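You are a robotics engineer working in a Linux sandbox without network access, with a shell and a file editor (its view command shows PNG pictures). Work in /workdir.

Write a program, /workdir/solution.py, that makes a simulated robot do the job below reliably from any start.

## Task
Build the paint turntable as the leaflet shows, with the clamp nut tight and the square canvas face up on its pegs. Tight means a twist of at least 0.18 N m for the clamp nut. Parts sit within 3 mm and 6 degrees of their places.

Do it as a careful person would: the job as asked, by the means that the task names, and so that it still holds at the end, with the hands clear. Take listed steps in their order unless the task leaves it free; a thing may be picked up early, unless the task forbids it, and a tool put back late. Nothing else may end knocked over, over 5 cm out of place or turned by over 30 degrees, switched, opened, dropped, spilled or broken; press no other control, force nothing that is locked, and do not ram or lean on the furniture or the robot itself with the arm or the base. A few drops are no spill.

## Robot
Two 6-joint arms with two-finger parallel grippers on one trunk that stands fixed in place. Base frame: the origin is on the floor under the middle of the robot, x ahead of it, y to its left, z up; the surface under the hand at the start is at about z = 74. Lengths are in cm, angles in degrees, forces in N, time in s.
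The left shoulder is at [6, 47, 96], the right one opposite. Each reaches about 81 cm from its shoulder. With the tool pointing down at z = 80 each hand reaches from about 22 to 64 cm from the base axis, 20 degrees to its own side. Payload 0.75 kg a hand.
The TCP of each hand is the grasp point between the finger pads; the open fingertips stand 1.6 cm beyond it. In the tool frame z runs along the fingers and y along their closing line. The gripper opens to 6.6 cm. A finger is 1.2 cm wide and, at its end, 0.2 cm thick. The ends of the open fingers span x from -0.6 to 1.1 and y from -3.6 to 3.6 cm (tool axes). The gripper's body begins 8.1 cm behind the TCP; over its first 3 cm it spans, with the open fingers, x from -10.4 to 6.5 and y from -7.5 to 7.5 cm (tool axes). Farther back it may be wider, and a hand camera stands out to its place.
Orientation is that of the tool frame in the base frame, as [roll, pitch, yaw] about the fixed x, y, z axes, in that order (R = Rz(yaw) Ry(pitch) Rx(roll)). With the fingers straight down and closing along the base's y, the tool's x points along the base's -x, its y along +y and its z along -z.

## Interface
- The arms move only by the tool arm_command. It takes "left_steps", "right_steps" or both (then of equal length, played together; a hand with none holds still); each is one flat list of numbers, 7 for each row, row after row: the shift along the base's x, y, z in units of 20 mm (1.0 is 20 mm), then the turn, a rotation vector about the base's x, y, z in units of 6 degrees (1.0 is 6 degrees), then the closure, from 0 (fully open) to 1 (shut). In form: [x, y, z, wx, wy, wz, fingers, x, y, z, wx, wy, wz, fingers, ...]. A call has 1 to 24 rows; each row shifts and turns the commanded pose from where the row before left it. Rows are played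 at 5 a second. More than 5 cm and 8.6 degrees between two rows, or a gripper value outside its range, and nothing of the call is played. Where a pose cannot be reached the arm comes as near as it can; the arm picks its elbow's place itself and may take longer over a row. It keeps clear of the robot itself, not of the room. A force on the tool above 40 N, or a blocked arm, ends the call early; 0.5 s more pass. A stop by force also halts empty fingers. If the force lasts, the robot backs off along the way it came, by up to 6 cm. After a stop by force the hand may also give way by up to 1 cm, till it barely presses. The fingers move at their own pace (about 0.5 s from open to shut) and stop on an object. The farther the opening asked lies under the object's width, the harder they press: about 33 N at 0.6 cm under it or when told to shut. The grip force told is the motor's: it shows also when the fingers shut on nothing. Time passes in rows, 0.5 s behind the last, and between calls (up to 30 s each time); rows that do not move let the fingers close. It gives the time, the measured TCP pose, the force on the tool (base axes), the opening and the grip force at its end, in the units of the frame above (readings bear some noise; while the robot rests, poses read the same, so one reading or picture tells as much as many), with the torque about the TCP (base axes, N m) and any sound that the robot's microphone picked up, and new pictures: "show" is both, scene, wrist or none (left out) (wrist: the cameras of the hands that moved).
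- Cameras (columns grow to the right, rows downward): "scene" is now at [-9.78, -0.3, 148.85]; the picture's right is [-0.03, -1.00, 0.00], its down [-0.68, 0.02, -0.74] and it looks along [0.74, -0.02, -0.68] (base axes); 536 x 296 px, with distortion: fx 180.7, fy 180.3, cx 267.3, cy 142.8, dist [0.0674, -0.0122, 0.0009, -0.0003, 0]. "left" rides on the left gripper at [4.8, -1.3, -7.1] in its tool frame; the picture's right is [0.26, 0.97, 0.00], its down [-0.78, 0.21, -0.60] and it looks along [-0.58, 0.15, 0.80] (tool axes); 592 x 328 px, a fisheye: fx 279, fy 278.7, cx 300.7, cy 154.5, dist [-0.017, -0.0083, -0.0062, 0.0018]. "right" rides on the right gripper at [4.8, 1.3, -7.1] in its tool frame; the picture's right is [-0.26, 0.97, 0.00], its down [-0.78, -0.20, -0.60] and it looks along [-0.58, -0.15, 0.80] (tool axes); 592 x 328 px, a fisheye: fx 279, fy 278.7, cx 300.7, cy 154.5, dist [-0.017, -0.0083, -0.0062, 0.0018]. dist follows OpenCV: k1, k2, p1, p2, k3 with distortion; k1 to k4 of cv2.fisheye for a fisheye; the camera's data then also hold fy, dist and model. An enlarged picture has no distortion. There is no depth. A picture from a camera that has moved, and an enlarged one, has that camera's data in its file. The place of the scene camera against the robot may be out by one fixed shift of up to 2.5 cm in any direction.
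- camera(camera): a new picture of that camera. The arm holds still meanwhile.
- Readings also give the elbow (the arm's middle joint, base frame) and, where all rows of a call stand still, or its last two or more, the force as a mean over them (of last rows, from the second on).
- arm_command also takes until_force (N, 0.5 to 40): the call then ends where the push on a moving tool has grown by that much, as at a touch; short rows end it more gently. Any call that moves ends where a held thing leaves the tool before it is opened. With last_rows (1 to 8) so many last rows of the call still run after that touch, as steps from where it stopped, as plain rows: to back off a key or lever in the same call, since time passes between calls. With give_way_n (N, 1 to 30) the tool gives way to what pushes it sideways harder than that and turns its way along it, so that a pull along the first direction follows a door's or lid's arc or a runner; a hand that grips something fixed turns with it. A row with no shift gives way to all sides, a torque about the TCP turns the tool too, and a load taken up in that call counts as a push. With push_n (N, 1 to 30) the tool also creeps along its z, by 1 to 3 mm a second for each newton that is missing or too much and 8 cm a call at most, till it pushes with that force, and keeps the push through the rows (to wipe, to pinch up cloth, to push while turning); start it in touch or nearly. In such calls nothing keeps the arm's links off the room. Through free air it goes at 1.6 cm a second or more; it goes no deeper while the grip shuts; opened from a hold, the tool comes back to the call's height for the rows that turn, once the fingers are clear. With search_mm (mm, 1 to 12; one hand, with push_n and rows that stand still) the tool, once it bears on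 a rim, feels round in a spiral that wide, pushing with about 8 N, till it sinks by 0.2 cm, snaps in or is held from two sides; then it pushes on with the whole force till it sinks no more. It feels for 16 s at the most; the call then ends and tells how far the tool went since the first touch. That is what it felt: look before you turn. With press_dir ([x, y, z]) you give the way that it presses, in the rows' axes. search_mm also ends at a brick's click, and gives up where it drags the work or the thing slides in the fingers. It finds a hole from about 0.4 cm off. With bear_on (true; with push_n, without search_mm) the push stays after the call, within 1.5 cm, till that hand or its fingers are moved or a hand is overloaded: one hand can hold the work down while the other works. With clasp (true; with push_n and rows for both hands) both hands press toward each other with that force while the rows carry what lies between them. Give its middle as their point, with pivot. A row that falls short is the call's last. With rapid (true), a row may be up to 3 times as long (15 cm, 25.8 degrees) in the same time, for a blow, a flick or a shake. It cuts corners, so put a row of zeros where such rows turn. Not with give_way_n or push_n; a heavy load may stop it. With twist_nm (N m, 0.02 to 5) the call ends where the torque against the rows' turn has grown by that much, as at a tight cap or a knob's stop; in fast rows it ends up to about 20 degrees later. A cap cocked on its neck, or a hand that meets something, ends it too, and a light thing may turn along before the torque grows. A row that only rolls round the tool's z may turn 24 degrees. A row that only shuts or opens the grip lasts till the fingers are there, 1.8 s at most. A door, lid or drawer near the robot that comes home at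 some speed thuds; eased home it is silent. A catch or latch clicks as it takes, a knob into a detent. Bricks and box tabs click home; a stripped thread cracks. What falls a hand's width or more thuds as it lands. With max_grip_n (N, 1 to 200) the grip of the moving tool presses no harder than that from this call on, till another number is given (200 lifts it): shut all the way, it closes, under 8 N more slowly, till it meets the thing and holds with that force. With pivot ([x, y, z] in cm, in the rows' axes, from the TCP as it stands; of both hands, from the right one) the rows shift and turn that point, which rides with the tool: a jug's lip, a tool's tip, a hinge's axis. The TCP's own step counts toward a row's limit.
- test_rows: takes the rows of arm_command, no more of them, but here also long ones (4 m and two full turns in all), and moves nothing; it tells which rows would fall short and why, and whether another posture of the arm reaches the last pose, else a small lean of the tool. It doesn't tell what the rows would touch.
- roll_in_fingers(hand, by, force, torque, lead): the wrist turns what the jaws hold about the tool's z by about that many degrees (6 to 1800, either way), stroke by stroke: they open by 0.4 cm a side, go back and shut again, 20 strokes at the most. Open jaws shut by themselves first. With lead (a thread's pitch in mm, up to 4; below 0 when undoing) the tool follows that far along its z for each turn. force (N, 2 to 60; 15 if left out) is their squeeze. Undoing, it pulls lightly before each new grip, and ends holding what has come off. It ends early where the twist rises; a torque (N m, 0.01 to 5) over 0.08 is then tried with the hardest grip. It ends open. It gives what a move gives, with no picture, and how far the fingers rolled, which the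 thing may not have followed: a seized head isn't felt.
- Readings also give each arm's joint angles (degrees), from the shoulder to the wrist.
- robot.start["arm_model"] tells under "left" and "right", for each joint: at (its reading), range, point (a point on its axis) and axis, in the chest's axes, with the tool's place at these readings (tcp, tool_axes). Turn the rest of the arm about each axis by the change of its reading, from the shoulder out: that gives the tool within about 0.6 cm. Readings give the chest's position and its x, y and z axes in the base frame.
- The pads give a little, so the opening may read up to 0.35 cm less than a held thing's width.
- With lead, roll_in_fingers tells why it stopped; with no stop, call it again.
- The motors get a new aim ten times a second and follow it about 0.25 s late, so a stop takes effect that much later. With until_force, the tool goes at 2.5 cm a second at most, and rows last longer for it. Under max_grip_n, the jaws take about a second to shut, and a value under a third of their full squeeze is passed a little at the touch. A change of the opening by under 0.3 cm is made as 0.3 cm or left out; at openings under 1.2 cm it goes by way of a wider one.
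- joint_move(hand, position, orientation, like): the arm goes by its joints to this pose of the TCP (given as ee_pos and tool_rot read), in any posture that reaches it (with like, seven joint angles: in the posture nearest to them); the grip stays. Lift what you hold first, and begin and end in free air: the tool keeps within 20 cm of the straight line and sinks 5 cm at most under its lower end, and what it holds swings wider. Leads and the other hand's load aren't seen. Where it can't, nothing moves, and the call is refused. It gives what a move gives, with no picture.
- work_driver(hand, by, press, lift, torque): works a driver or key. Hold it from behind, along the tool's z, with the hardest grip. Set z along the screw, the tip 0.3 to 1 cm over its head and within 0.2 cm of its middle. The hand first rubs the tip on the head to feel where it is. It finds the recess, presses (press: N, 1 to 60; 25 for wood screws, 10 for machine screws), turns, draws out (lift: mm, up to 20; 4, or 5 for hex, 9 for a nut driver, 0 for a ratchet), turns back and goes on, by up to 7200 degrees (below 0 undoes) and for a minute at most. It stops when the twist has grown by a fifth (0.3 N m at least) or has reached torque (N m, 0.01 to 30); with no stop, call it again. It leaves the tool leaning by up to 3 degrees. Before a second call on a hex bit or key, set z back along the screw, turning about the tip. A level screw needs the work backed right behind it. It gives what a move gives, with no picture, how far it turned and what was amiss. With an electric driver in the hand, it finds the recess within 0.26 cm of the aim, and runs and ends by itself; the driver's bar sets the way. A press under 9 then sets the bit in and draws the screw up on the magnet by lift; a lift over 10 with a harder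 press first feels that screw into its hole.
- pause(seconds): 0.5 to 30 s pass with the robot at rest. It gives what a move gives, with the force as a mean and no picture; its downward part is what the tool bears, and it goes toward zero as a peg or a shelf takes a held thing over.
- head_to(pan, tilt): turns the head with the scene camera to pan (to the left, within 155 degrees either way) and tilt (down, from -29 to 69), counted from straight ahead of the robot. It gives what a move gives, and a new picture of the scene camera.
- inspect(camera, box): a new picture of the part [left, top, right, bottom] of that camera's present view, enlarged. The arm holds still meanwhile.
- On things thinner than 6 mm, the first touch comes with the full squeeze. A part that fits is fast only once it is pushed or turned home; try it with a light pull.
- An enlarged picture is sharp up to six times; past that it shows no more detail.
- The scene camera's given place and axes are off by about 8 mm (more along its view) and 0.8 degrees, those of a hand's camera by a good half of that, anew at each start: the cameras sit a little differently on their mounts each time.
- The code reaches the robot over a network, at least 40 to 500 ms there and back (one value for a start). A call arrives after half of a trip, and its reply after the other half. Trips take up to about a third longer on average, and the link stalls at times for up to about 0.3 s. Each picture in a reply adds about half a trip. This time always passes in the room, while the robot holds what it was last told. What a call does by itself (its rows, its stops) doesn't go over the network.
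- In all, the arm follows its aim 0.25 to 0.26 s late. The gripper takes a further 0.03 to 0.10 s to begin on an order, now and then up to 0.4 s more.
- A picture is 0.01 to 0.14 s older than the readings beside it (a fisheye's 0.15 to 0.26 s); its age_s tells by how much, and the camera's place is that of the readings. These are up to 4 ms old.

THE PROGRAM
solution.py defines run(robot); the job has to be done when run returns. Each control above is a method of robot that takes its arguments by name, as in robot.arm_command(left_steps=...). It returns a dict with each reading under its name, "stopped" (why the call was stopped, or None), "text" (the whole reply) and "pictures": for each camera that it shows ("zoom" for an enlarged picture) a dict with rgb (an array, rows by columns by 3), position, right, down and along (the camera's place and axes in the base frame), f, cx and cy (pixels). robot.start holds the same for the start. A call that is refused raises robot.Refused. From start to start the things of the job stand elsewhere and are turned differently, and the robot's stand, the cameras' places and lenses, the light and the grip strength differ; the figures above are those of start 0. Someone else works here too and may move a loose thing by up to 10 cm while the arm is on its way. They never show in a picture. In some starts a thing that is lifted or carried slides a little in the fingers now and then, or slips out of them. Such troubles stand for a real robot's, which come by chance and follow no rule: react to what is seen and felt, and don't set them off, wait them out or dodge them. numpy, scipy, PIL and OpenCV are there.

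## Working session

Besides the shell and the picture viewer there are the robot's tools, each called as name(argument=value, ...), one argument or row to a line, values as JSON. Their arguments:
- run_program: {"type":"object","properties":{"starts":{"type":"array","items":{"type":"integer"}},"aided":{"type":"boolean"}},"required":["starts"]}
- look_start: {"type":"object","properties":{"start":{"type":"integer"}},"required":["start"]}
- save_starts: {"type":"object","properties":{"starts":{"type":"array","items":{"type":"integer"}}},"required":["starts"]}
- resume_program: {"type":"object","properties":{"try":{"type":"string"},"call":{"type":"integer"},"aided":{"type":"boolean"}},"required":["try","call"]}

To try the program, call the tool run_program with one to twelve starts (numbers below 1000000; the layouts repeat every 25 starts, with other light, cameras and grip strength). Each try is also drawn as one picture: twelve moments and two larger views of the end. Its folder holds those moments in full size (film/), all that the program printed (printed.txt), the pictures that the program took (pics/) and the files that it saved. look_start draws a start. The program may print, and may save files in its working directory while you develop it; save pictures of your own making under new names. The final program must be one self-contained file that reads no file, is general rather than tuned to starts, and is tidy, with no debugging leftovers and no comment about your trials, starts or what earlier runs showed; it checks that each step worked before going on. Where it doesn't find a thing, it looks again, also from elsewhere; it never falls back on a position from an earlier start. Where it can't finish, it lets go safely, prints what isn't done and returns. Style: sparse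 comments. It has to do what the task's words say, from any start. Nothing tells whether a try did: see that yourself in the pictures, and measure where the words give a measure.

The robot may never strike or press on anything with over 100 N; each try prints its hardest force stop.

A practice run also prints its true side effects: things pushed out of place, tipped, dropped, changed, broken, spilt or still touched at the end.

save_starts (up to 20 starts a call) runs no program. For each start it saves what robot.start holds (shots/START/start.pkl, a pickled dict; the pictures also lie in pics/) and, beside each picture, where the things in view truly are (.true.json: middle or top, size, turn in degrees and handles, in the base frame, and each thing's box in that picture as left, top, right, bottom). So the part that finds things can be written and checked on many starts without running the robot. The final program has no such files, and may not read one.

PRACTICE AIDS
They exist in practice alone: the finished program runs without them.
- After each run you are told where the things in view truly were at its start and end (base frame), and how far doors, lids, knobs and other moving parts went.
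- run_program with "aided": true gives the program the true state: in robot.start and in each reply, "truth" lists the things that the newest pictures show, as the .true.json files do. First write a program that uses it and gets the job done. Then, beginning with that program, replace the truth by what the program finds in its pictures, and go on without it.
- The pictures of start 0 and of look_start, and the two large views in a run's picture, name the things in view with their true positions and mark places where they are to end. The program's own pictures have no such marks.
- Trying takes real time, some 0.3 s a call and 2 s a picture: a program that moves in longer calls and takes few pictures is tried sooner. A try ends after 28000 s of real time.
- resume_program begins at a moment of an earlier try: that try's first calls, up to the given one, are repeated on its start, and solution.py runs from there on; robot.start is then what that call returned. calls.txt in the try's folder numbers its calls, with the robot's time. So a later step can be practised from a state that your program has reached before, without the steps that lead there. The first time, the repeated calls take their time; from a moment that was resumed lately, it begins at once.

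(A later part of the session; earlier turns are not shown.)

```bash
cd /workdir; cat src/a_geom.py src/e_arm.py src/f_hand.py
```

```text
"""Builds the paint turntable. Lengths are in cm, angles in radians unless named otherwise."""
import collections
import copy
import itertools

import cv2
import numpy as np
from scipy.optimize import least_squares
from scipy.spatial import ConvexHull
from scipy.spatial.transform import Rotation

DEG = np.pi / 180
EX, EY, EZ = np.eye(3)
TABLE, BOARD = 74.0, 74.9


class Trouble(Exception):
    """A step did not work."""


# ---------------------------------------------------------------- rigid motions

def unit(v):
    v = np.asarray(v, float)
    return v / np.maximum(np.linalg.norm(v, axis=-1, keepdims=True), 1e-12)


def turn(vector):
    return cv2.Rodrigues(np.asarray(vector, float))[0]


def rotvec(R):
    return Rotation.from_matrix(R).as_rotvec()


def pose(p=(0, 0, 0), R=None):
    T = np.eye(4)
    T[:3, 3] = p
    if R is not None:
        T[:3, :3] = R
    return T


def inv(T):
    return pose(-T[:3, :3].T @ T[:3, 3], T[:3, :3].T)


def apply(T, points):
    return np.asarray(points, float) @ T[:3, :3].T + T[:3, 3]


def spin(angle):
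    return pose(R=turn(EZ * angle))


def shifted(T, d):
    return pose(T[:3, 3] + d, T[:3, :3])


def nudged(T, x):
    return pose(T[:3, 3] + x[:3], turn(x[3:]) @ T[:3, :3])


def offset(T, origin):
    """The shift and turn that lead from origin to T."""
    return np.r_[T[:3, 3] - origin[:3, 3], rotvec(T[:3, :3] @ origin[:3, :3].T)]


def play(pivot, T, sigma):
    """The covariance of T when it may shift along and turn about the axes of the pose `pivot` by sigma."""
    R = pivot[:3, :3]
    A = np.block([[R, np.cross(R.T, T[:3, 3] - pivot[:3, 3]).T], [0 * R, R]])
    return A @ np.diag(np.square(sigma)) @ A.T


def swing(a, b):
    """The shortest turn that lays direction a on direction b."""
    axis = np.cross(a, b)
    if np.linalg.norm(axis) < 1e-9:
        axis = np.cross(a, EX if abs(a[0]) < 0.9 else EY)
    return turn(unit(axis) * angle_between(a, b))


def angle_between(a, b):
    return np.arccos(np.clip(unit(a) @ unit(b), -1, 1))


def heading(v):
    return np.arctan2(v[1], v[0])


def flat(angle):
    return np.array([np.cos(angle), np.sin(angle), 0.0])


def wrap(angle, period=2 * np.pi):
    return (angle + period / 2) % period - period / 2


def level(T, z):
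    return pose([T[0, 3], T[1, 3], z], turn(EZ * heading(T[:3, 0])))


def tool_axes(yaw, lean):
    """Fingers down, then leaning by `lean` toward the heading `yaw`; the closing line stays level."""
    return turn(EZ * yaw) @ turn(EY * (np.pi - lean))


# ---------------------------------------------------------------- the arms

UPPER, FOREARM, HAND = np.array([5.955, 0, 30.0]), 30.0, 19.98
JOINT_LOW, JOINT_HIGH = np.array([[-170, -100, 15, -168, -100, -168], [170, 68, 170, 168, 120, 168]]) * DEG
STIFFNESS = np.array([67, 410, 350, 120, 57, 16]) * 100.0
OPENING = 6.6
FINE = (1, 1, 0.3, 3, 3, 3)


def about_y(a):
    return np.array([[np.cos(a), 0, np.sin(a)], [0, 1, 0], [-np.sin(a), 0, np.cos(a)]])


def about_z(a):
    return np.array([[np.cos(a), -np.sin(a), 0], [np.sin(a), np.cos(a), 0], [0, 0, 1]])


def forward(shoulder, q):
    upper = about_z(q[0]) @ about_y(q[1])
    fore = upper @ about_y(q[2])
    tool = fore @ about_z(q[3]) @ about_y(q[4]) @ about_z(q[5])
    return pose(shoulder + upper @ UPPER + fore[:, 2] * FOREARM + tool[:, 2] * HAND, tool)


def inverse(shoulder, T):
    wrist = T[:3, 3] - T[:3, 2] * HAND - shoulder
    upper, kink = np.linalg.norm(UPPER), np.arctan2(UPPER[0], UPPER[2])
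    bend = np.arccos(np.clip((wrist @ wrist - upper ** 2 - FOREARM ** 2) / (2 * upper * FOREARM), -1, 1))
    lift = (np.arctan2(np.hypot(*wrist[:2]), wrist[2]) - kink
            - np.arctan2(FOREARM * np.sin(bend), upper + FOREARM * np.cos(bend)))
    M = (about_z(heading(wrist)) @ about_y(lift + bend + kink)).T @ T[:3, :3]
    roll, pitch, twist = np.arctan2(M[1, 2], M[0, 2]), np.arccos(np.clip(M[2, 2], -1, 1)), np.arctan2(M[2, 1], -M[2, 0])
    return np.array([heading(wrist), lift, bend + kink, roll, pitch, twist])


def jacobian(shoulder, q, point=(0, 0, 0)):
    """How a point of the tool shifts and how the tool turns with each joint."""
    T, waist = forward(shoulder, q), about_z(q[0])
    fore = waist @ about_y(q[1] + q[2]) @ about_z(q[3])
    axes = np.array([EZ, waist[:, 1], waist[:, 1], fore[:, 2], fore[:, 1], T[:3, 2]])
    centres = [shoulder, shoulder, elbow(shoulder, q)] + [apply(T, -HAND * EZ)] * 3
    return np.vstack([np.cross(axes, apply(T, point) - centres).T, axes.T])


def elbow(shoulder, q):
    return shoulder + about_z(q[0]) @ about_y(q[1]) @ UPPER


def between(A, B, step=3.0, turn_step=6 * DEG):
    """Poses along the straight way from A to B, without A."""
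    way = offset(B, A)
    n = int(max(np.linalg.norm(way[:3]) / step, np.linalg.norm(way[3:]) / turn_step)) + 1
    return [nudged(A, way * k / n) for k in range(1, n + 1)]


class Friction:
    """Learns by how many degrees the command has to lead each joint.

    The state holds the command's lasting offset (6) and passing twist (3), and for each joint a passing bias,
    its sag per N m of weight, and its friction band either way, at rest and per N m.
    """

    PASSING = np.array([0.22, 0.22, 0.22, 0.06, 0.15, 0.15, 0.15, 0.15, 0.15])
    SCATTER = np.array([0.07, 0.11, 0.18, 0.22, 0.2, 0.22])

    def __init__(self, shoulder):
        self.shoulder = shoulder
        sag, band, loaded = [0, 0.15, 0.08, 0.26, 0.54, 0], [0.06, 0.39, 0.24, 0.08, 0.12, 0.08], [0, 0.055, 0.025, 0, 0.1, 0]
        self.state = np.r_[np.zeros(15), sag, band, loaded]
        self.cov = np.diag(np.r_[np.full(6, 0.4), self.PASSING, 0.15 * self.state[15:]] ** 2)

    def terms(self, q, way):
        weight = 0.125 * jacobian(self.shoulder, q, -14 * EZ)[2]
        weight[1] -= 0.09 * (about_y(q[1]) @ UPPER)[0]
        J = jacobian(self.shoulder, q)
        back = np.linalg.solve(J.T @ J + 1e-3 * np.eye(6), J.T)
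        twist = back[:, 3:] @ forward(self.shoulder, q)[:3, :3]
        way = np.diag(np.broadcast_to(way, 6))
        return np.hstack([back[:, :3] / DEG, twist, twist, np.eye(6), np.diag(weight), way, way * np.abs(weight)])

    def lead(self, q, way):
        return self.terms(q, way) @ self.state * DEG

    def fade(self, travel):
        kept = np.ones(len(self.state))
        kept[6:15] = np.exp(-np.repeat([0.23, 0.04], [3, 6]) - 0.1 * travel / DEG)
        self.state, self.cov = self.state * kept, self.cov * np.outer(kept, kept)
        self.cov[6:15, 6:15] += np.diag((1 - kept[6:15] ** 2) * self.PASSING ** 2)

    def lose_track(self):
        self.cov[:6, :6] += 0.6 ** 2 * np.eye(6)

    def learn(self, q, way, short):
        """`short` tells how far each joint fell short of its goal q. What falls far short counts for little."""
        short = short / DEG
        went = np.where(way != 0, way, -np.sign(short) * (np.abs(short) > self.SCATTER))
        rows, used = self.terms(q, went), went != 0
        surprise = (short + (self.terms(q, way) - rows) @ self.state)[used]
        spread = rows[used] @ self.cov @ rows[used].T + np.diag(self.SCATTER[used] ** 2)
        spread += np.diag(np.maximum(surprise ** 2 / 6 - np.diag(spread), 0))
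        gain = self.cov @ rows[used].T @ np.linalg.inv(spread)
        self.state, self.cov = self.state + gain @ surprise, self.cov - gain @ rows[used] @ self.cov


class Arm:
    """One arm, moved in true poses: `zero` holds what its joint readings lack of the truth."""

    def __init__(self, robot, name):
        self.robot, self.name, self.side = robot, name, 1 if name == "left" else -1
        self.shoulder = np.array([6.0, 47 * self.side, robot.start["chest position"][2]])
        self.zero, self.friction = np.zeros(6), Friction(self.shoulder)
        self.closure, self.squeeze = 0.0, 200
        self.take(robot.start)
        self.aim = self.led(self.read, 0)

    def take(self, reply):
        """Blends the rounded readings into one set of joint angles."""
        told = {key[len(self.name) + 1:]: value for key, value in reply.items() if key.startswith(self.name + "_")}
        self.told = pose(told["ee_pos"], Rotation.from_euler("xyz", told["tool_rot"], degrees=True).as_matrix())
        q = np.delete(told["joint angles"], 2) * DEG * np.where([1, 0, 0, 1, 0, 1], -self.side, 1)
        weight = np.repeat([1 / 0.012, 1 / (0.05 * DEG)], 3)
        J = jacobian(self.shoulder, q) * weight[:, None]
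        miss = offset(self.told, forward(self.shoulder, q)) * weight
        self.read = q + np.linalg.solve(J.T @ J + np.eye(6) / (0.03 * DEG) ** 2, J.T @ miss)
        self.gap, self.grip_force, self.reply = told["finger_gap"], told["gripper_force"], reply

    @property
    def T(self):
        return forward(self.shoulder, self.read + self.zero)

    def joints(self, T):
        return inverse(self.shoulder, T) - self.zero

    def strain(self, q):
        """0 for an easy posture, over 1 for one that is out of reach."""
        room = np.minimum(q - JOINT_LOW, JOINT_HIGH - q).min() / DEG
        return max(max(55 - q[2] / DEG, 0) ** 2 / 24 ** 2, (20 - room) / 18, (35 - q[4] / DEG) / 21)

    def led(self, q, way):
        """The commanded pose that brings the joints to q when they come the given way."""
        return forward(self.shoulder, q + self.friction.lead(q, way))

    def play(self, aims, **options):
        """Sends the commanded pose through `aims`."""
        poses = [self.aim]
        for aim in aims:
            poses += between(poses[-1], aim, 4.8, 8.4 * DEG)
        rows = [np.r_[offset(b, a) / ([2] * 3 + [6 * DEG] * 3), self.closure] for a, b in zip(poses, poses[1:])]
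        for k in range(0, len(rows), 24):
            steps = [float(v) for v in np.concatenate(rows[k:k + 24])]
            self.take(self.robot.arm_command(**{self.name + "_steps": steps}, max_grip_n=self.squeeze, **options))
            if self.reply["stopped"]:
                self.aim = self.led(self.read, 0)
                self.friction.lose_track()
                raise Trouble(f"the {self.name} arm was stopped: {self.reply['stopped']}")
        self.aim = poses[-1]

    def follow(self, path, free=True):
        """Moves through joint angles, leading each joint by its friction, and eases off at the end."""
        aims, way = [], np.zeros(6)
        self.friction.fade(np.abs(np.array(path) - self.read).max())
        for q, last in zip(path, [self.read] + path):
            way = np.where(np.abs(q - last) > 0.02 * DEG, np.sign(q - last), way)
            aims.append(self.led(q, way))
        self.play(aims + aims[-1:] * 2 + [self.led(path[-1], 0)])
        if free:
            self.friction.learn(path[-1], way, path[-1] - self.read)

    def go(self, *stops, step=3.0, free=True):
        poses = [self.T]
        for T in stops:
            poses += between(poses[-1], T, step)
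        path = [self.joints(T) for T in poses[1:]]
        if (np.array(path) < JOINT_LOW + 3 * DEG).any() or (np.array(path) > JOINT_HIGH).any():
            raise Trouble(f"the {self.name} arm cannot reach that far")
        self.follow(path, free)

    def error(self, T, point, weight):
        return offset(T @ pose(point), self.T @ pose(point)) * weight

    def inch(self, T, point=(0, 0, 0), weight=FINE, free=True):
        """A small move with those joints that gain more than their stick-slip spoils."""
        J = jacobian(self.shoulder, self.read + self.zero, point) * np.array(weight)[:, None]
        error, options = self.error(T, point, weight), []
        for used in itertools.product((0, 1), repeat=6):
            K = J * used
            step = np.linalg.solve(K.T @ K + 1e-2 * np.eye(6), K.T @ error)
            options.append((((K @ step - error) ** 2).sum() + (K ** 2).sum() * (0.07 * DEG) ** 2, step))
        self.follow([self.read + min(options, key=lambda item: item[0])[1]], free)

    def lean_on(self, T, force, point):
        """Moves a point of the tool toward its place in T while it exerts a force, and stays under load."""
        J = jacobian(self.shoulder, self.read + self.zero, point)
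        step = np.linalg.solve(J, self.error(T, point, 1)) + J[:3].T @ force / STIFFNESS
        self.play([self.led(self.read + step, np.clip(step / (0.15 * DEG), -1, 1))] * 3)

    def settle(self, T, within=0.06, point=(0, 0, 0), weight=FINE, tries=7, free=True):
        for _ in range(tries):
            miss = np.linalg.norm(self.error(T, point, weight))
            if miss < within:
                return True
            self.go(T, free=free) if miss > 0.5 else self.inch(T, point, weight, free)
        return False

    def fingers(self, gap, squeeze=200):
        self.closure, self.squeeze = float(np.clip(1 - gap / OPENING, 0, 1)), squeeze
        self.play([self.aim] * 3)

    def rest(self, seconds=0.5):
        self.take(self.robot.pause(seconds=seconds))


def filled(a, b, step):
    """Points all over the faces of a box."""
    axes = [np.linspace(lo, hi, int(np.ceil((hi - lo) / step)) + 1) for lo, hi in zip(a, b)]
    points = np.array(list(itertools.product(*axes)))
    return points[(np.isclose(points, a) | np.isclose(points, b)).any(1)]


HAND_BOXES = [((-3.2, -7.5, -11.1), (2.4, 7.5, -8.1)), ((-10.5, -2.3, -13.5), (-6, 2.3, -8.1)),
              ((3.2, -2.8, -9.5), (6.5, 2.8, -6.3)), ((-6, -2.5, -16), (3, 2.5, -11.1))]
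HAND_POINTS = np.vstack([filled(a, b, 1.9) for a, b in HAND_BOXES])
PALM_MODEL = Solid([Block(a, b) for a, b in HAND_BOXES] + [Round(-24, -16, 4)])
FOREARM_MODEL = Solid([Round(0, FOREARM, 3.5)])
HAND_MODEL = Solid(PALM_MODEL.pieces + [Block((-3, -6, -8), (2.2, 6, -1))])


class Hand(Arm):
    """An arm with its camera and its load."""

    def __init__(self, robot, name):
        super().__init__(robot, name)
        self.mount, self.held = np.eye(4), None
        self.lens = View(robot.start["pictures"][name])
        self.lens.T = inv(self.told) @ self.lens.T

    def snap(self, box=None):
        """A picture with the camera's pose in the tool's frame."""
        if box is None:
            view = View(self.robot.camera(camera=self.name)["pictures"][self.name])
        else:
            view = View(self.robot.inspect(camera=self.name, box=[int(v) for v in box])["pictures"]["zoom"])
        view.T = self.mount @ inv(self.told) @ view.T
        return view

    def look(self, around=None):
        """A picture, enlarged round given points if any. The fingers are blanked out, except in its copy `whole`."""
        box = None
        if around is not None:
            uv = self.lens.pixels(apply(inv(self.T @ self.mount), around))
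            half = np.clip(np.ptp(uv, axis=0).max() / 2 + 15, 60, self.lens.height / 2)
            middle = np.clip((uv.min(0) + uv.max(0)) / 2, half, np.array([self.lens.width, self.lens.height]) - half)
            box = np.r_[middle - half, middle + half]
        view = self.snap(box)
        mask = np.zeros_like(view.blind)
        for corners in finger_corners(self.gap, -1) + finger_corners(self.gap, 1):
            points = apply(inv(view.T), np.vstack([np.linspace(a, b, 12) for a, b in itertools.combinations(corners, 2)]))
            uv = view.project(points[points[:, 2] > 0.3]).clip(-4000, 4000)
            cv2.fillConvexPoly(mask, cv2.convexHull(np.rint(uv).astype(np.int32)), 1)
        view.T = self.T @ view.T
        view.whole = copy.copy(view)
        view.maps, view.blind = {}, view.blind | cv2.dilate(mask, np.ones((int(view.f[0] / 130) * 2 + 1,) * 2, np.uint8))
        return view

    def find_mount(self):
        """Finds where the camera truly sits by the fingers in its pictures."""
        views, left = [], (self.lens.width - self.lens.height) // 2
        for gap in (2.6, 4.6, OPENING):
            self.fingers(gap)
            self.rest()
            views.append(self.snap([left, 0, left + self.lens.height, self.lens.height]))
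            views[-1].body = Fingers(self.gap)
        starts = search(views[1], views[1].body, [np.eye(4)], lattice(0.12, 1, 0.8, 1), 3, 6)
        fit = max((Fit(views, None, T, [0.4] * 3 + [0.008] * 3, (8, 4), prior=np.eye(4)) for T in starts), key=lambda f: f.score)
        self.mount = inv(fit.T) @ self.mount
        return fit.score

    def shape(self, gap, tips=0.0):
        """Points on the gripper, each with the room it needs."""
        parts = [(HAND_POINTS, 0.6), (np.outer([-17, -20, -22], EZ), 4.0)]
        for blade, root in (finger_corners(gap, -1), finger_corners(gap, 1)):
            points = np.vstack([np.linspace(blade[a], blade[b], 12) for a, b in ((0, 4), (1, 5), (2, 7), (3, 6))])
            parts += [(points, tips + 0.08 * (1.7 - points[:, 2])), (root, 0.4)]
        return np.vstack([np.c_[points, np.broadcast_to(room, len(points))] for points, room in parts])

    def sweep(self, joints, shape):
        """The points of a shape and of the forearm in each posture."""
        sets = []
        for q in joints:
            T = forward(self.shoulder, q + self.zero)
            forearm = np.linspace(apply(T, -HAND * EZ), elbow(self.shoulder, q + self.zero), 8)
            sets.append(np.vstack([np.c_[apply(T, shape[:, :3]), shape[:, 3]], np.c_[forearm, np.full(8, 4.0)]]))
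        return np.array(sets)

    def load(self):
        """The held part, or nothing, as bodies in the room."""
        return [(self.held.kind.solid, self.T @ self.held.T)] if self.held else []

    def bodies(self, T, gap):
        return [(Solid([Hull(corners) for side in (-1, 1) for corners in finger_corners(gap, side)]), T), (PALM_MODEL, T)]

    def forearm(self):
        wrist = apply(self.T, -HAND * EZ)
        return FOREARM_MODEL, pose(wrist, swing(EZ, unit(elbow(self.shoulder, self.read + self.zero) - wrist)))

    def finger_bodies(self):
        return self.bodies(self.T, self.gap)[:1]

    def crooked(self):
        """Whether the fingers hold a loose part by its edges instead of its sides."""
        kind, closing = self.held.kind, self.held.T[1, :3]
        return kind in LOOSE and (self.gap > kind.width + 0.02 or np.hypot(closing[0] * kind.long, closing[2]) > 0.12)

    def gripping(self, width):
        return max(width - 0.5, 0.08) < self.gap < width + 0.9
```

```bash
cd /workdir; cat src/g_bench.py
```

```text
# ---------------------------------------------------------------- the workplace

def clearance(points, bodies):
    """For each set of points (x, y, z, room needed), how much more room than needed the bodies leave it."""
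    flat_points = points.reshape(-1, 4)
    least = np.full(len(flat_points), 4.0)
    columns = np.ascontiguousarray(flat_points.T)
    for solid, T in bodies:
        corners = apply(T, solid.bounds.corners)
        near = np.ones(len(least), bool)
        for k in range(3):
            near &= (columns[k] + columns[3] > corners[:, k].min() - 3) & (columns[k] - columns[3] < corners[:, k].max() + 3)
        if near.any():
            least[near] = np.minimum(least[near], solid.distance(apply(inv(T), flat_points[near, :3])) - flat_points[near, 3])
    return least.reshape(points.shape[:-1]).min(-1)


class Bench:
    """Knows where everything stands, and moves the hands clear of it."""

    def __init__(self, robot):
        self.robot = robot
        self.hands = self.left, self.right = Hand(robot, "left"), Hand(robot, "right")
        self.ground, self.anchor, self.leaflet, self.head, self.wide = None, None, None, np.eye(4), None
        self.things, self.ghosts, self.on_base, self.on_rotor, self.blunders = [], [], [], [], []
        self.rotor, self.leg = pose(EZ * HUB_SEAT), None

    @property
    def base(self):
        return self.ground.base

    def furniture(self):
        room = [(PLATFORM_MODEL, pose()), (TABLE_MODEL, pose())]
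        if self.ground:
            board = self.ground.board
            room += [(BOARD_MODEL, board), (SIDE_WALL_MODEL, board), (LEAFLET_MODEL, self.leaflet)]
            room += [(HOLDER_MODEL, board @ pose([-12.5, 23.5 + 5.5 * k, 0])) for k in range(4)]
        return room

    def fixed_parts(self):
        return BASE.members + [(thing.kind.solid, thing.T) for thing in self.on_base]

    def turning_parts(self):
        return [(thing.kind.solid, thing.T) for thing in self.on_rotor] + [(SQUARE_MODEL, pose())] * (len(self.on_rotor) == 1)

    def rotor_bodies(self, by=0.0):
        return [(solid, self.base @ self.rotor @ spin(by) @ T) for solid, T in self.turning_parts()]

    def fixed_bodies(self):
        return [(solid, self.base @ T) for solid, T in self.fixed_parts()]

    def standing(self):
        return self.furniture() + self.fixed_bodies()

    def lying(self, without=None):
        return [(thing.kind.solid, thing.T) for thing in self.things if thing is not without]

    def bodies(self, without=None):
        """All that a hand may run into."""
        return self.standing() + self.lying(without) + self.rotor_bodies() if self.ground else self.furniture()

    def other(self, hand):
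        return self.right if hand is self.left else self.left

    def room(self, hand, joints, shape, *groups):
        """For each group of bodies, the spare room round a hand and its forearm in each posture."""
        points = hand.sweep(joints, shape)
        return [clearance(points, bodies) for bodies in groups]

    def raised(self, hand, T, z):
        """Joint angles for T lifted to height z and drawn in as far as the reach demands."""
        T = shifted(T, EZ * max(z - T[2, 3], 0))
        wrist = apply(T, -HAND * EZ) - hand.shoulder
        spare = np.sqrt(max(58.8 ** 2 - wrist[2] ** 2, 100)) - np.hypot(*wrist[:2])
        return hand.joints(shifted(T, flat(heading(wrist)) * min(spare, 0)))

    def line(self, hand, a, b):
        way = offset(forward(hand.shoulder, b), forward(hand.shoulder, a))
        n = int(max(np.linalg.norm(way[:3]) / 3.2, np.linalg.norm(way[3:]) / (7 * DEG), np.abs(b - a).max() / (7 * DEG))) + 1
        return list(np.linspace(a, b, n + 1)[1:])

    def travel(self, hand, T, without=None):
        """Moves a hand to T by the lowest way that is clear."""
        goal, shape, other = hand.joints(T), hand.shape(hand.gap), self.other(hand)
        if hand.strain(goal) > 1:
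            raise Trouble(f"the {hand.name} hand cannot get there")
        if hand.held:
            cloud = apply(hand.held.T, hand.held.kind.cloud)
            shape = np.vstack([shape, np.c_[cloud, np.zeros(len(cloud))]])
        bodies = self.bodies(without) + [(HAND_MODEL, other.T)] + other.load()
        start, best = hand.T, None
        for rise in (None, 0, 3, 6, 10, 15, 21):
            stops = [] if rise is None else [self.raised(hand, S, max(start[2, 3], T[2, 3]) + rise) for S in (start, T)]
            stops = [hand.read] + stops + [goal]
            path = [q for a, b in zip(stops, stops[1:]) if np.abs(b - a).max() > 1e-6 for q in self.line(hand, a, b) + [b]]
            checked = [hand.read] + [q for a, b in zip([hand.read] + path, path) for q in ((a + b) / 2, b)]
            spare, = self.room(hand, checked, shape, bodies)
            places = np.array([forward(hand.shoulder, q)[:3, 3] for q in checked])
            needed = np.min([spare[k] + 0.2 * np.linalg.norm(places - places[k], axis=1) for k in (0, -1)], axis=0)
            lack = (np.minimum(needed, 1.6) - spare).max()
            if (np.array(checked) < JOINT_LOW).any() or (np.array(checked) > JOINT_HIGH).any():
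                continue
            if best is None or lack < best[0] - 0.1:
                best = lack, path, spare.min() - min(spare[0], spare[-1], 0.3)
            if lack < 0.25:
                break
        if best is None or best[2] < -0.25:
            raise Trouble(f"no clear way for the {hand.name} hand")
        if best[1]:
            hand.follow(best[1][:-1])

    def park(self, *hands):
        for hand in hands or self.hands:
            T = pose([27, hand.side * 46, 112], tool_axes(-hand.side * 8 * DEG, 0))
            if np.linalg.norm(offset(hand.T, T)[:3]) > 5:
                self.travel(hand, T)

    def overview(self, points=None):
        """A picture from the head, enlarged round given points if any."""
        if points is None:
            view = View(self.robot.camera(camera="scene")["pictures"]["scene"])
        else:
            uv = self.wide.pixels(apply(inv(self.head), points))
            box = np.r_[uv.min(0).clip(0), np.minimum(uv.max(0), [self.wide.width, self.wide.height])]
            view = View(self.robot.inspect(camera="scene", box=[int(v) for v in box])["pictures"]["zoom"])
        view.T = self.head @ view.T
        return view

    def find_station(self):
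        """Finds base, board, rack and leaflet from the head."""
        for hand in self.hands:
            hand.follow(self.line(hand, hand.read, self.raised(hand, hand.T, 108)))
        self.park()
        for pan, tilt in ((0, 46), (-12, 52), (12, 40)):
            self.wide = View(self.robot.head_to(pan=pan, tilt=tilt)["pictures"]["scene"])
            guess = bluest_square(self.wide)
            view = self.overview(apply(guess, Block((-20, -47, 0), (20, 47, 6)).corners))
            starts = search(view, STATION, [guess @ spin(a * DEG) for a in range(-8, 9, 2)], lattice(0.4, 3, 3, 2.1), 2, 4)
            fit = max((Fit([view], STATION, T, [2, 2, 2, 0.03, 0.03, 0.03], (6, 3, 3)) for T in starts), key=lambda f: f.score)
            if fit.score > 0.55:
                break
        else:
            raise Trouble("the base was not found")
        self.ground = Ground(level(fit.T, BOARD))
        self.head = self.base @ inv(fit.T) @ self.head
        view = self.overview()
        starts = search(view, LEAFLET_MODEL, [self.base @ pose([26, 0, TABLE - BOARD]) @ spin(a * DEG) for a in range(-24, 25, 3)],
                        lattice(1, 8, 22, 0), 1, 3)
        self.leaflet = max((Fit([view], LEAFLET_MODEL, T, [2, 2, 0.01, 0.001, 0.001, 0.1], (4, 3)) for T in starts),
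                           key=lambda f: f.score).T
        self.things = [Thing(WALL, self.base @ T) for T in RACKED_WALLS] + [Thing(CANVAS, self.base @ RACKED_CANVAS)]

    def find_mount(self, hand):
        """Shows the fingers to their camera before a bright background."""
        for place, yaw in (((-4, 30), 0), ((0, 22), 35), ((-8, 36), -20)):
            T = pose([*apply(self.base, [place[0], place[1] * hand.side, 0])[:2], 100], tool_axes(-hand.side * yaw * DEG, 0))
            self.travel(hand, forward(hand.shoulder, self.raised(hand, T, 100) + hand.zero))
            hand.mount = np.eye(4)
            if hand.find_mount() > 0.55:
                return
        raise Trouble(f"the {hand.name} hand's camera does not find the fingers")

    def sight_station(self, hand):
        """The station's pose in the tool's frame, looked for within all that the arm may be off."""
        view = hand.look()
        eye = pose(view.T[:3, 3])
        poses = [eye @ pose(R=turn(w)) @ inv(eye) @ self.base for w in lattice(3.5 * DEG, *[7.1 * DEG] * 3)[::2]]
        for halves in ((2, 2, 1), (6, 6, 3)):
            starts = search(view, COARSE_STATION, poses, lattice(1.0, *halves), 6, 5)
            fit = max((Fit([view], COARSE_STATION, T, [2, 2, 2, 0.1, 0.1, 0.1], (14, 6)) for T in starts), key=lambda f: f.score)
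            fit = Fit([view], STATION, fit.T, [2, 2, 2, 0.1, 0.1, 0.1], (5, 3))
            if fit.score > 0.55 and fit.count > 500:
                return inv(hand.T) @ fit.T
        return None

    def calibrate(self):
        """Finds what each joint's reading lacks, and the station's true place, from several views of it."""
        sightings = []
        for hand in self.hands:
            self.find_mount(hand)
            for back, aside, height, swivel, lean in ((20, 0, 100, 0, 5), (12, 10, 98, -45, 0), (12, -8, 98, 40, 20),
                                                      (32, 6, 100, -10, 25), (22, -16, 101, 35, 0)):
                way = heading(self.base[:3, 3] - hand.shoulder)
                place = self.base[:3, 3] - flat(way) * back - flat(way + np.pi / 2) * aside * hand.side
                T = pose([*place[:2], height], tool_axes(way - hand.side * swivel * DEG, lean * DEG))
                self.travel(hand, forward(hand.shoulder, self.raised(hand, T, height) + hand.zero))
                seen = self.sight_station(hand)
                if seen is not None:
                    sightings.append((hand, hand.read, seen))
                    self.adjust(sightings)
            if sum(sighting[0] is hand for sighting in sightings) < 3:
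                raise Trouble(f"the {hand.name} hand's camera does not find the base")
            self.park(hand)

    def adjust(self, sightings):
        def misses(x):
            board = pose([x[0], x[1], BOARD], turn(EZ * x[2]))
            zeros = dict(zip(self.hands, x[3:].reshape(2, 6)))
            errors = [offset(forward(hand.shoulder, q + zeros[hand]) @ seen, board) / np.repeat([0.15, 0.25 * DEG], 3)
                      for hand, q, seen in sightings]
            return np.r_[np.concatenate(errors), x[3:] / (np.tile([1.5, 1.5, 1.5, 3, 3, 5], 2) * DEG), (x[:3] - start[:3]) / [3, 3, 0.03]]

        start = np.r_[self.base[:2, 3], heading(self.base[:3, 0]), self.left.zero, self.right.zero]
        x = least_squares(misses, start, loss="soft_l1", f_scale=2, x_scale="jac").x
        self.left.zero, self.right.zero = x[3:].reshape(2, 6)
        move = pose([x[0], x[1], BOARD], turn(EZ * x[2])) @ inv(self.base)
        self.ground, self.leaflet, self.head = Ground(move @ self.base), move @ self.leaflet, move @ self.head
        for thing in self.things:
            thing.T = move @ thing.T
```

```bash
cd /workdir; cat src/h_handle.py
```

```text
# ---------------------------------------------------------------- taking and setting down

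SOFT_GRIP, LIGHT_GRIP = 9, 2


def retreat(tool, kind=None):
    """The way by which a hand comes and goes, so that its camera keeps the part in view."""
    return -tool[:3, 2] if kind is CANVAS else unit(EZ - 2 * tool[:3, 2])


class Handler(Bench):
    """Finds loose parts, takes them and sets them down."""

    def blinds(self):
        """What may hide a loose part from a camera."""
        return Group([(PLATFORM_MODEL, pose()), (LEAFLET_MODEL, self.leaflet)]
                     + self.fixed_bodies()[1:] + self.rotor_bodies()
                     + [(thing.kind.solid, thing.T) for thing in self.things if thing.kind not in LOOSE])

    def wanted(self, kind):
        return kind.count - sum(thing.kind is kind for thing in self.on_base + self.on_rotor)

    def found(self, kind):
        """The known parts of a kind that are still to be built in; a stray one comes before all others."""
        things = [thing for thing in self.things if thing.kind is kind]
        return [thing for thing in things if thing.stray] or things

    def loose_in(self, view, centre, halves, kinds):
        plan = Plan(view, centre, halves, self.ground, self.blinds())
        return [thing for kind in kinds if self.wanted(kind) for thing in plan.find(kind, 3 + kind.count)
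                if not any(kind is ghost.kind and np.linalg.norm(thing.middle - ghost.middle) < 2 for ghost in self.ghosts)]

    def survey(self, rows=(12, 42)):
        """Finds the loose parts from the head."""
        self.park()
        found = []
        for x, y in itertools.product((-10, 12), rows):
            centre, halves = apply(self.ground.board, [x, y, 0]), np.array([14, 19])
            found += self.loose_in(self.overview(centre + Block(np.r_[-halves, -1], np.r_[halves, 3]).corners), centre, halves, LOOSE)
        self.things = [thing for thing in self.things if thing.kind not in LOOSE] + sort_out(found, self.wanted)

    def hover(self, hand, point, distance=7.0):
        """Brings a hand to where its camera looks down at a point."""
        for lean in range(10, 70, 8):
            T = pose(point, tool_axes(heading(point - hand.shoulder), lean * DEG))
            T = shifted(T, retreat(T) * distance)
            if hand.strain(hand.joints(T)) < 0.6 and self.room(hand, [hand.joints(T)], hand.shape(OPENING), self.bodies())[0][0] > 1:
                break
        self.park(self.other(hand))
        hand.closure = 0.0
        self.travel(hand, T)

    def hunt(self, kind):
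        """Looks all over the table for a missing part, first from the head and then from the hands."""
        self.survey((-48, -18, 12, 42))
        for x, y in ((-14, 44), (-14, 24), (6, 44), (6, 24), (-10, 4), (8, 4), (-12, -16), (8, -16)):
            if self.found(kind):
                return
            hand, centre = self.left if y > 0 else self.right, apply(self.ground.board, [x, y, 0])
            try:
                self.hover(hand, centre, 19)
            except Trouble:
                continue
            found = [thing for thing in self.loose_in(hand.look(), centre, np.array([14, 14]), [kind]) if thing.score > 0.3]
            self.things = sort_out(self.things + found, self.wanted)

    def spot(self, view, thing, scope):
        """Looks for a part within `scope` of where it was, and notes where it is."""
        kind = thing.kind
        self.last_view = view  #dev
        if thing.stray:
            return True
        if kind not in LOOSE:
            return self.spot_racked(view, thing, scope)
        halves = np.full(2, scope + kind.radius + 2.5)
        plan = Plan(view, thing.middle, halves, self.ground, self.blinds(), 0.08 if scope < 4 and not kind.long else 0.12)
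        found = [other for other in plan.find(kind, 4) + [plan.track(thing, 0.8)]
                 if np.linalg.norm(other.middle - thing.middle) < scope and other.score > 0.25
                 and all(np.linalg.norm(other.middle - known.middle) > 1.5 for known in self.things if known is not thing)]
        if found:
            best = max(found, key=lambda other: other.score - 0.03 * np.linalg.norm(other.middle - thing.middle))
            thing.T, thing.score = kind.nearest(best.T, thing.T), best.score
        return bool(found)

    def spot_racked(self, view, thing, scope):
        screen = Group([(other.kind.solid, other.T) for other in self.things if other is not thing and other.kind not in LOOSE])
        shifts = lattice(0.2, scope, 0.5, 0.3) @ self.ground.board[:3, :3].T
        starts = [thing.T] + search(view, thing.kind.solid, [thing.T], shifts, 2, 3, screen)
        foot = pose([*thing.middle[:2], BOARD], self.ground.board[:3, :3])
        sigma = play(foot, thing.T, [1, 0.25, 0.2, 0.04, 0.01, 0.015])
        fit = max((Fit([view], thing.kind.solid, T, sigma, (6, 3), thing.T, screen) for T in starts), key=lambda f: f.score)
        if fit.score > 0.35:
            thing.T, thing.score = fit.T, fit.score
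        return fit.score > 0.35

    def ways(self, hand, kind, T, opening, grasps=None, without=None, by=0.0):
        """For each grasp the cost and the tool pose of the best way to apply it to a part at T, the turntable turned `by`."""
        tools = [T @ S @ G for G in grasps or kind.grasps for S in kind.turns]
        cost = np.array([1.5 * (1 + tool[2, 2]) if tool[2, 2] < 0.1 else np.inf for tool in tools])
        for i in np.flatnonzero(np.isfinite(cost)):
            q = hand.joints(tools[i])
            cost[i] += 3 * hand.strain(q) + 0.1 * abs(q[5]) if hand.strain(q) <= 1 else np.inf
            cost[i] += sum(2 for B in self.blunders if np.linalg.norm(offset(tools[i], B) / np.repeat([3, 25 * DEG], 3)) < 1)
        shape, standing = hand.shape(min(kind.width + opening, OPENING)), self.standing()
        floors = [body for body in standing if body[0] in (TABLE_MODEL, BOARD_MODEL, PLATE_MODEL)]
        built = [body for body in standing if body[0] not in (TABLE_MODEL, BOARD_MODEL, PLATE_MODEL)]
        built += self.rotor_bodies(by)
        for up, back in ((0, 0), (0, 2.5), (4.5, 0), (0, 2.8 if kind is CANVAS else 6), (2.2, 0)):
            rows = cost.reshape(-1, len(kind.turns))
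            rows[rows > rows.min(1, keepdims=True) + (2.5 if up or back else 1e3)] = np.inf
            some = np.flatnonzero(np.isfinite(cost))
            if not len(some):
                break
            postures = [hand.joints(shifted(tools[i], up * EZ + back * retreat(tools[i], kind))) for i in some]
            low, spare, free = self.room(hand, postures, shape, floors * (not up), built + [(kind.solid, T)] * (not up), self.lying(without))
            cost[some] += 6 * ramp(low, 0.04, -0.12) + 0.5 * ramp(spare, 0.7, 0) + 2.5 * ramp(free, 1.1, 0.1) ** 2
            cost[some[(np.minimum(spare, low) < -0.12) | (free < 0.1) | (np.array([hand.strain(q) for q in postures]) > 1)]] = np.inf
        rows = cost.reshape(-1, len(kind.turns))
        return rows.min(1), [tools[i * len(kind.turns) + k] for i, k in enumerate(rows.argmin(1))]

    def pick(self, hand, thing, G):
        """Takes a part with grasp G. Returns False if the part turns out not to be where it was thought to be."""
        kind = thing.kind
        for distance, scope in ((7.0, 3.0), (2.5, 1.2)):
            options = [(*self.ways(hand, kind, thing.T, opening, [G], thing), opening) for opening in (1.2, 2.0)]
            cost, (tool,), opening = min(options, key=lambda option: option[0][0] - 0.3 * option[2])
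            if np.isinf(cost[0]):
                return False
            hand.closure = 1 - min(kind.width + opening, OPENING) / OPENING
            self.travel(hand, shifted(tool, retreat(tool, kind) * distance))
            before, wide = thing.T, hand.look() if scope > 2 or kind.long else None
            near = wide if kind.long else hand.look(thing.middle + lattice(1, 1, 1, 0) * (scope + kind.radius + 1))
            if not (self.spot(near, thing, scope) or self.spot(wide or hand.look(), thing, 13)):
                self.ghosts.append(thing)
                raise Trouble(f"the {kind.name} is not where it was")
            if np.linalg.norm(thing.T[:3, 3] - before[:3, 3]) > scope or angle_between(thing.T[:3, 2], before[:3, 2]) > 0.2 + 0.07 * scope:
                return False
            for other in self.things:
                if scope > 2 and other is not thing and other.kind in LOOSE and np.linalg.norm(other.middle - thing.middle) < 12:
                    self.spot(wide, other, 1.5)
        tool = thing.T @ inv(before) @ tool
        hand.go(shifted(tool, 0.1 * EZ), step=1.2)
        hand.settle(tool, 0.15, weight=(1, 1, 1.5, 1, 1, 1), tries=5)
        if hand.T[2, 3] < tool[2, 3] + 0.45:
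            hand.fingers(0, SOFT_GRIP)
        if hand.closure < 1 or not hand.gripping(kind.width):
            self.blunders.append(tool)
            hand.fingers(kind.width + opening)
            hand.go(shifted(hand.T, retreat(tool, kind) * 6), step=1.5)
            raise Trouble(f"the fingers missed the {kind.name}")
        hand.fingers(0)
        self.things.remove(thing)
        hand.held = Thing(kind, inv(G))
        self.lift(hand, 4.5)
        self.check_load(hand, [self.load_view(hand)], askew=30 * DEG * hand.crooked())
        return True

    def lift(self, hand, by):
        hand.follow([self.raised(hand, hand.T, hand.T[2, 3] + z) for z in np.arange(1.5, by + 0.1, 1.5)])

    def let_go(self, hand, opening=0.9):
        kind, hand.held = hand.held.kind, None
        hand.fingers(kind.width + opening)
        hand.go(shifted(hand.T, retreat(hand.T, kind) * (2.8 if kind is CANVAS else 4.5)), step=1.5, free=False)

    def put_down(self, hand, goal, tool):
        """Sets the held part down on the ground."""
        kind = hand.held.kind
        self.travel(hand, shifted(self.aimed(hand, goal, tool), (3 if kind in LOOSE else 4.5) * EZ))
        self.check_load(hand, [self.load_view(hand)], askew=7 * DEG * hand.crooked())
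        tool = self.aimed(hand, goal)
        hand.go(shifted(tool, 0.25 * EZ), step=1.2)
        hand.settle(shifted(tool, 0.03 * EZ), 0.1, weight=(0.3, 0.3, 1, 1.5, 1.5, 0.5), tries=4, free=False)
        T = hand.T @ hand.held.T
        if kind in LOOSE:
            R = swing(T[:3, 2], max((R[:, 2] for R in kind.rests), key=lambda axis: axis @ T[:3, 2])) @ T[:3, :3]
            T = self.ground.dropped(kind, pose(apply(T, kind.middle) - R @ kind.middle, R))
        self.things.append(Thing(kind, T))
        self.let_go(hand, 0.9 + hand.crooked())

    def load_view(self, hand):
        return hand.look(None if hand.held.kind.long else apply(hand.T @ hand.held.T, hand.held.kind.solid.bounds.corners * 1.3))

    def check_load(self, hand, views, screen=(), aside=0.04, askew=0.0):
        """Measures how the held part sits in the fingers; it may be off their middle by `aside` and their faces by `askew`."""
        kind, T, views = hand.held.kind, hand.T @ hand.held.T, [view.whole for view in views]
        if not hand.gripping(kind.width):
            hand.held = None
            raise Trouble(f"the {kind.name} slipped out of the fingers")
        screen = Group(hand.finger_bodies() + list(screen))
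        body = Squashed(kind.solid, min((hand.gap + 0.18) / kind.width, 1)) if kind is WASHER else kind.solid
        pad = hand.T @ pose([0.2, 0, 1.1])
        starts = [pad @ pose(R=turn(way)) @ inv(pad) @ T for way in lattice(8 * DEG, askew, 17 * DEG, askew)]
        shifts = lattice(0.2 if askew else 0.1, 0.7, aside, 0.7) @ pad[:3, :3].T
        starts = [T] + search(views[0], body, starts, shifts, int(views[0].f[0] / 150) + 1, 3, screen)
        sigma = play(pad, T, [0.4, aside, 0.4, 0.025 + askew, 0.2, 0.025 + askew])
        fit = max((Fit(views, body, S, sigma, (int(views[0].f[0] / 70) + 4, 4), T, screen) for S in starts), key=lambda f: f.score)
        hand.held = Thing(kind, inv(hand.T) @ fit.T, fit.score)
        self.last_view = views[-1]  #dev
        return fit.score

    def check_base(self, hand, views):
        """Measures the base's pose as this hand finds it."""
        body = Group(self.fixed_parts())
        screen = Group(hand.load() + self.rotor_bodies())
        starts = [self.base] + search(views[0], body, [self.anchor], lattice(0.15, 0.3, 0.3, 0.3), 3, 2, screen)
        sigma = [0.3, 0.3, 0.3, 0.012, 0.012, 0.012]
        fit = max((Fit(views[:1], body, T, sigma, (8, 4), self.anchor, screen) for T in starts), key=lambda f: f.score)
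        if fit.score < 0.25:
            raise Trouble("the base is not where it was")
        if fit.score > 0.4:
            self.ground.base = Fit(views, body, fit.T, sigma, (8, 4), self.anchor, screen).T if len(views) > 1 else fit.T
        return fit.score

    def base_view(self, margin=0.0):
        view = self.overview(apply(self.anchor, Block((-15 - margin, -15 - margin, 0), (15 + margin, 15 + margin, 14)).corners))
        view.screen = Group([body for hand in self.hands for body in hand.bodies(hand.T, hand.gap) + [hand.forearm()]])
        return view

    def align_head(self):
        """Makes the head's close pictures agree with the hands on the base's place."""
        self.anchor = self.base
        fit = Fit([self.base_view()], Group(self.fixed_parts()), self.anchor, [0.5, 0.5, 0.5, 0.003, 0.003, 0.01], (6, 3, 3),
                  screen=Group(self.rotor_bodies()))
        if fit.score > 0.5:
            self.head = self.anchor @ inv(fit.T) @ self.head

    def witness(self):
        """A close picture from the head, by which the base is found anew."""
        body = Group(self.fixed_parts())
        for scope, step, turns in ((0.6, 0.15, [0]), (12, 0.4, range(-30, 31, 3))):
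            view = self.base_view(scope)
            screen = Group(self.left.load() + self.right.load() + self.rotor_bodies() + self.lying())
            starts = search(view, body, [self.anchor @ spin(a * DEG) for a in turns], lattice(step, scope, scope, 0), 2, 3, screen)
            fit = max((Fit([view], body, T, [0.5, 0.5, 0.01, 0.0005, 0.0005, 0.02], (5, 3), screen=screen) for T in starts),
                      key=lambda f: f.score)
            print('witness %.2f' % fit.score, fit.count, show(offset(fit.T, self.anchor)))  #dev
            if fit.score > 0.5:
                self.ground.base = self.anchor = level(fit.T, BOARD)
                return view
        raise Trouble("the base is not to be seen")

    def witnesses(self):
        """Close pictures from the head and from the left hand, both placed by the base that they show."""
        place, right = apply(self.anchor, [-9, 33, 24]), self.right
        if np.linalg.norm(self.left.T[:3, 3] - place) > 3:
            self.left.closure = 0.0
            self.travel(self.left, pose(place, tool_axes(heading(self.anchor[:3, 3] - place), 15 * DEG)))
        views = [self.witness()]
        view = self.left.look(apply(self.anchor, Block((-14, -14, 0), (14, 14, 13)).corners))
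        view.whole, view.screen = view, Group(right.bodies(right.T, right.gap) + [right.forearm()])
        screen = Group(right.load() + self.rotor_bodies() + self.fixed_bodies()[len(BASE.members):] + self.lying())
        starts = search(view, BASE, [self.anchor], lattice(0.2, 0.8, 0.8, 0.8), 2, 3, screen)
        fit = max((Fit([view], BASE, T, [0.4] * 3 + [0.008] * 3, (6, 3, 3), self.anchor, screen) for T in starts), key=lambda f: f.score)
        print('left sees %.2f' % fit.score, fit.count, show(offset(fit.T, self.anchor)))  #dev
        view.T = self.anchor @ inv(fit.T) @ view.T
        return views + [view] * bool(fit.score > 0.4)

    def check_rotor(self, hand, views, scope):
        """Measures the turntable's pose, which may have turned by `scope`."""
        body, T = Group(self.turning_parts()), self.base @ pose(EZ * HUB_SEAT) @ spin(heading(self.rotor[:3, 0]))
        screen = Group(hand.load() + [(HAND_MODEL, self.other(hand).T)])
        turned = [T @ spin(a) for a in lattice(3 * DEG, scope)[:, 0]]
        starts = [T] + search(views[0], body, turned, lattice(0.1, 0.11, 0.11, 0.11), int(views[0].f[0] / 200) + 1, 3, screen)
        sigma = play(T, T, [0.06, 0.06, 0.04, 0.008, 0.008, 0.5])
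        reaches = (int(views[-1].f[0] / 100) + 4, 4)
        fit = max((Fit(views, body, S, sigma, reaches, T, screen) for S in starts), key=lambda f: f.score)
        if fit.score > 0.3:
            self.rotor = inv(self.base) @ fit.T
        self.last_view = views[-1]  #dev
        return fit.score

    def aimed(self, hand, goal, tool=None):
        """The tool pose near `tool` that brings the held part to goal."""
        return hand.held.kind.nearest(goal, (hand.T if tool is None else tool) @ hand.held.T) @ inv(hand.held.T)

    def lower(self, hand, tool, entry, patience=3):
        """Eases the held part down to its seat, which it may first touch `entry` above it. Returns the height left."""
        point, lever = hand.held.T[:3, 3], hand.held.kind.lever
        tool = shifted(tool, -0.06 * flat(heading(tool[:3, 3] - hand.shoulder)))
        stuck, waited, lowest = 0, 0, np.inf
        while True:
            miss = hand.error(tool, point, 1)
            height = -miss[2]
            if height > entry + 0.05 and np.linalg.norm(miss * (1, 1, 0, 0, 0, lever[2] - 3)) > 0.1 and waited < 6:
                waited += 1
                hand.inch(shifted(tool, EZ * max(height - 0.1, entry + 0.3)), point, (1, 1, 0.3) + lever)
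                continue
            stuck, lowest = (0, height) if height < lowest - 0.08 else (stuck + 1, lowest)
            if height < 0.1 or stuck >= patience + 3 * (height > entry + 0.15):
                return height
            step = (0.22 if height > entry - 0.6 else 0.4) + 0.05 * stuck
            hand.inch(shifted(tool, EZ * max(height - step, -0.15)), point, (1, 1, 1) + lever, free=height > entry + 0.15)

    def press(self, hand, R, tip, goal, most):
        """Bears straight down with a point of the tool till it sinks no more. Returns its height over the point `goal`."""
        force, aside, stuck, lowest = 0.0, np.zeros(3), 0, np.inf
        while stuck < 2:
            height = apply(hand.T, tip)[2] - goal[2]
            if height < -0.5:
                break
            target = goal + EZ * max(height - 0.35, -0.4)
            hand.lean_on(pose(target + aside - R @ tip, R), -EZ * force, tip)
            short = target - apply(hand.T, tip)
            stuck, lowest = (stuck + (force >= most), lowest) if height > lowest - 0.1 else (0, height)
            force, aside = np.clip(force - 11 * short[2], 0, most), np.clip(aside + 0.6 * short * [1, 1, 0], -0.6, 0.6)
        height = apply(hand.T, tip)[2] - goal[2]
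        hand.lean_on(hand.T, -EZ * force / 3, tip)
        return height
```

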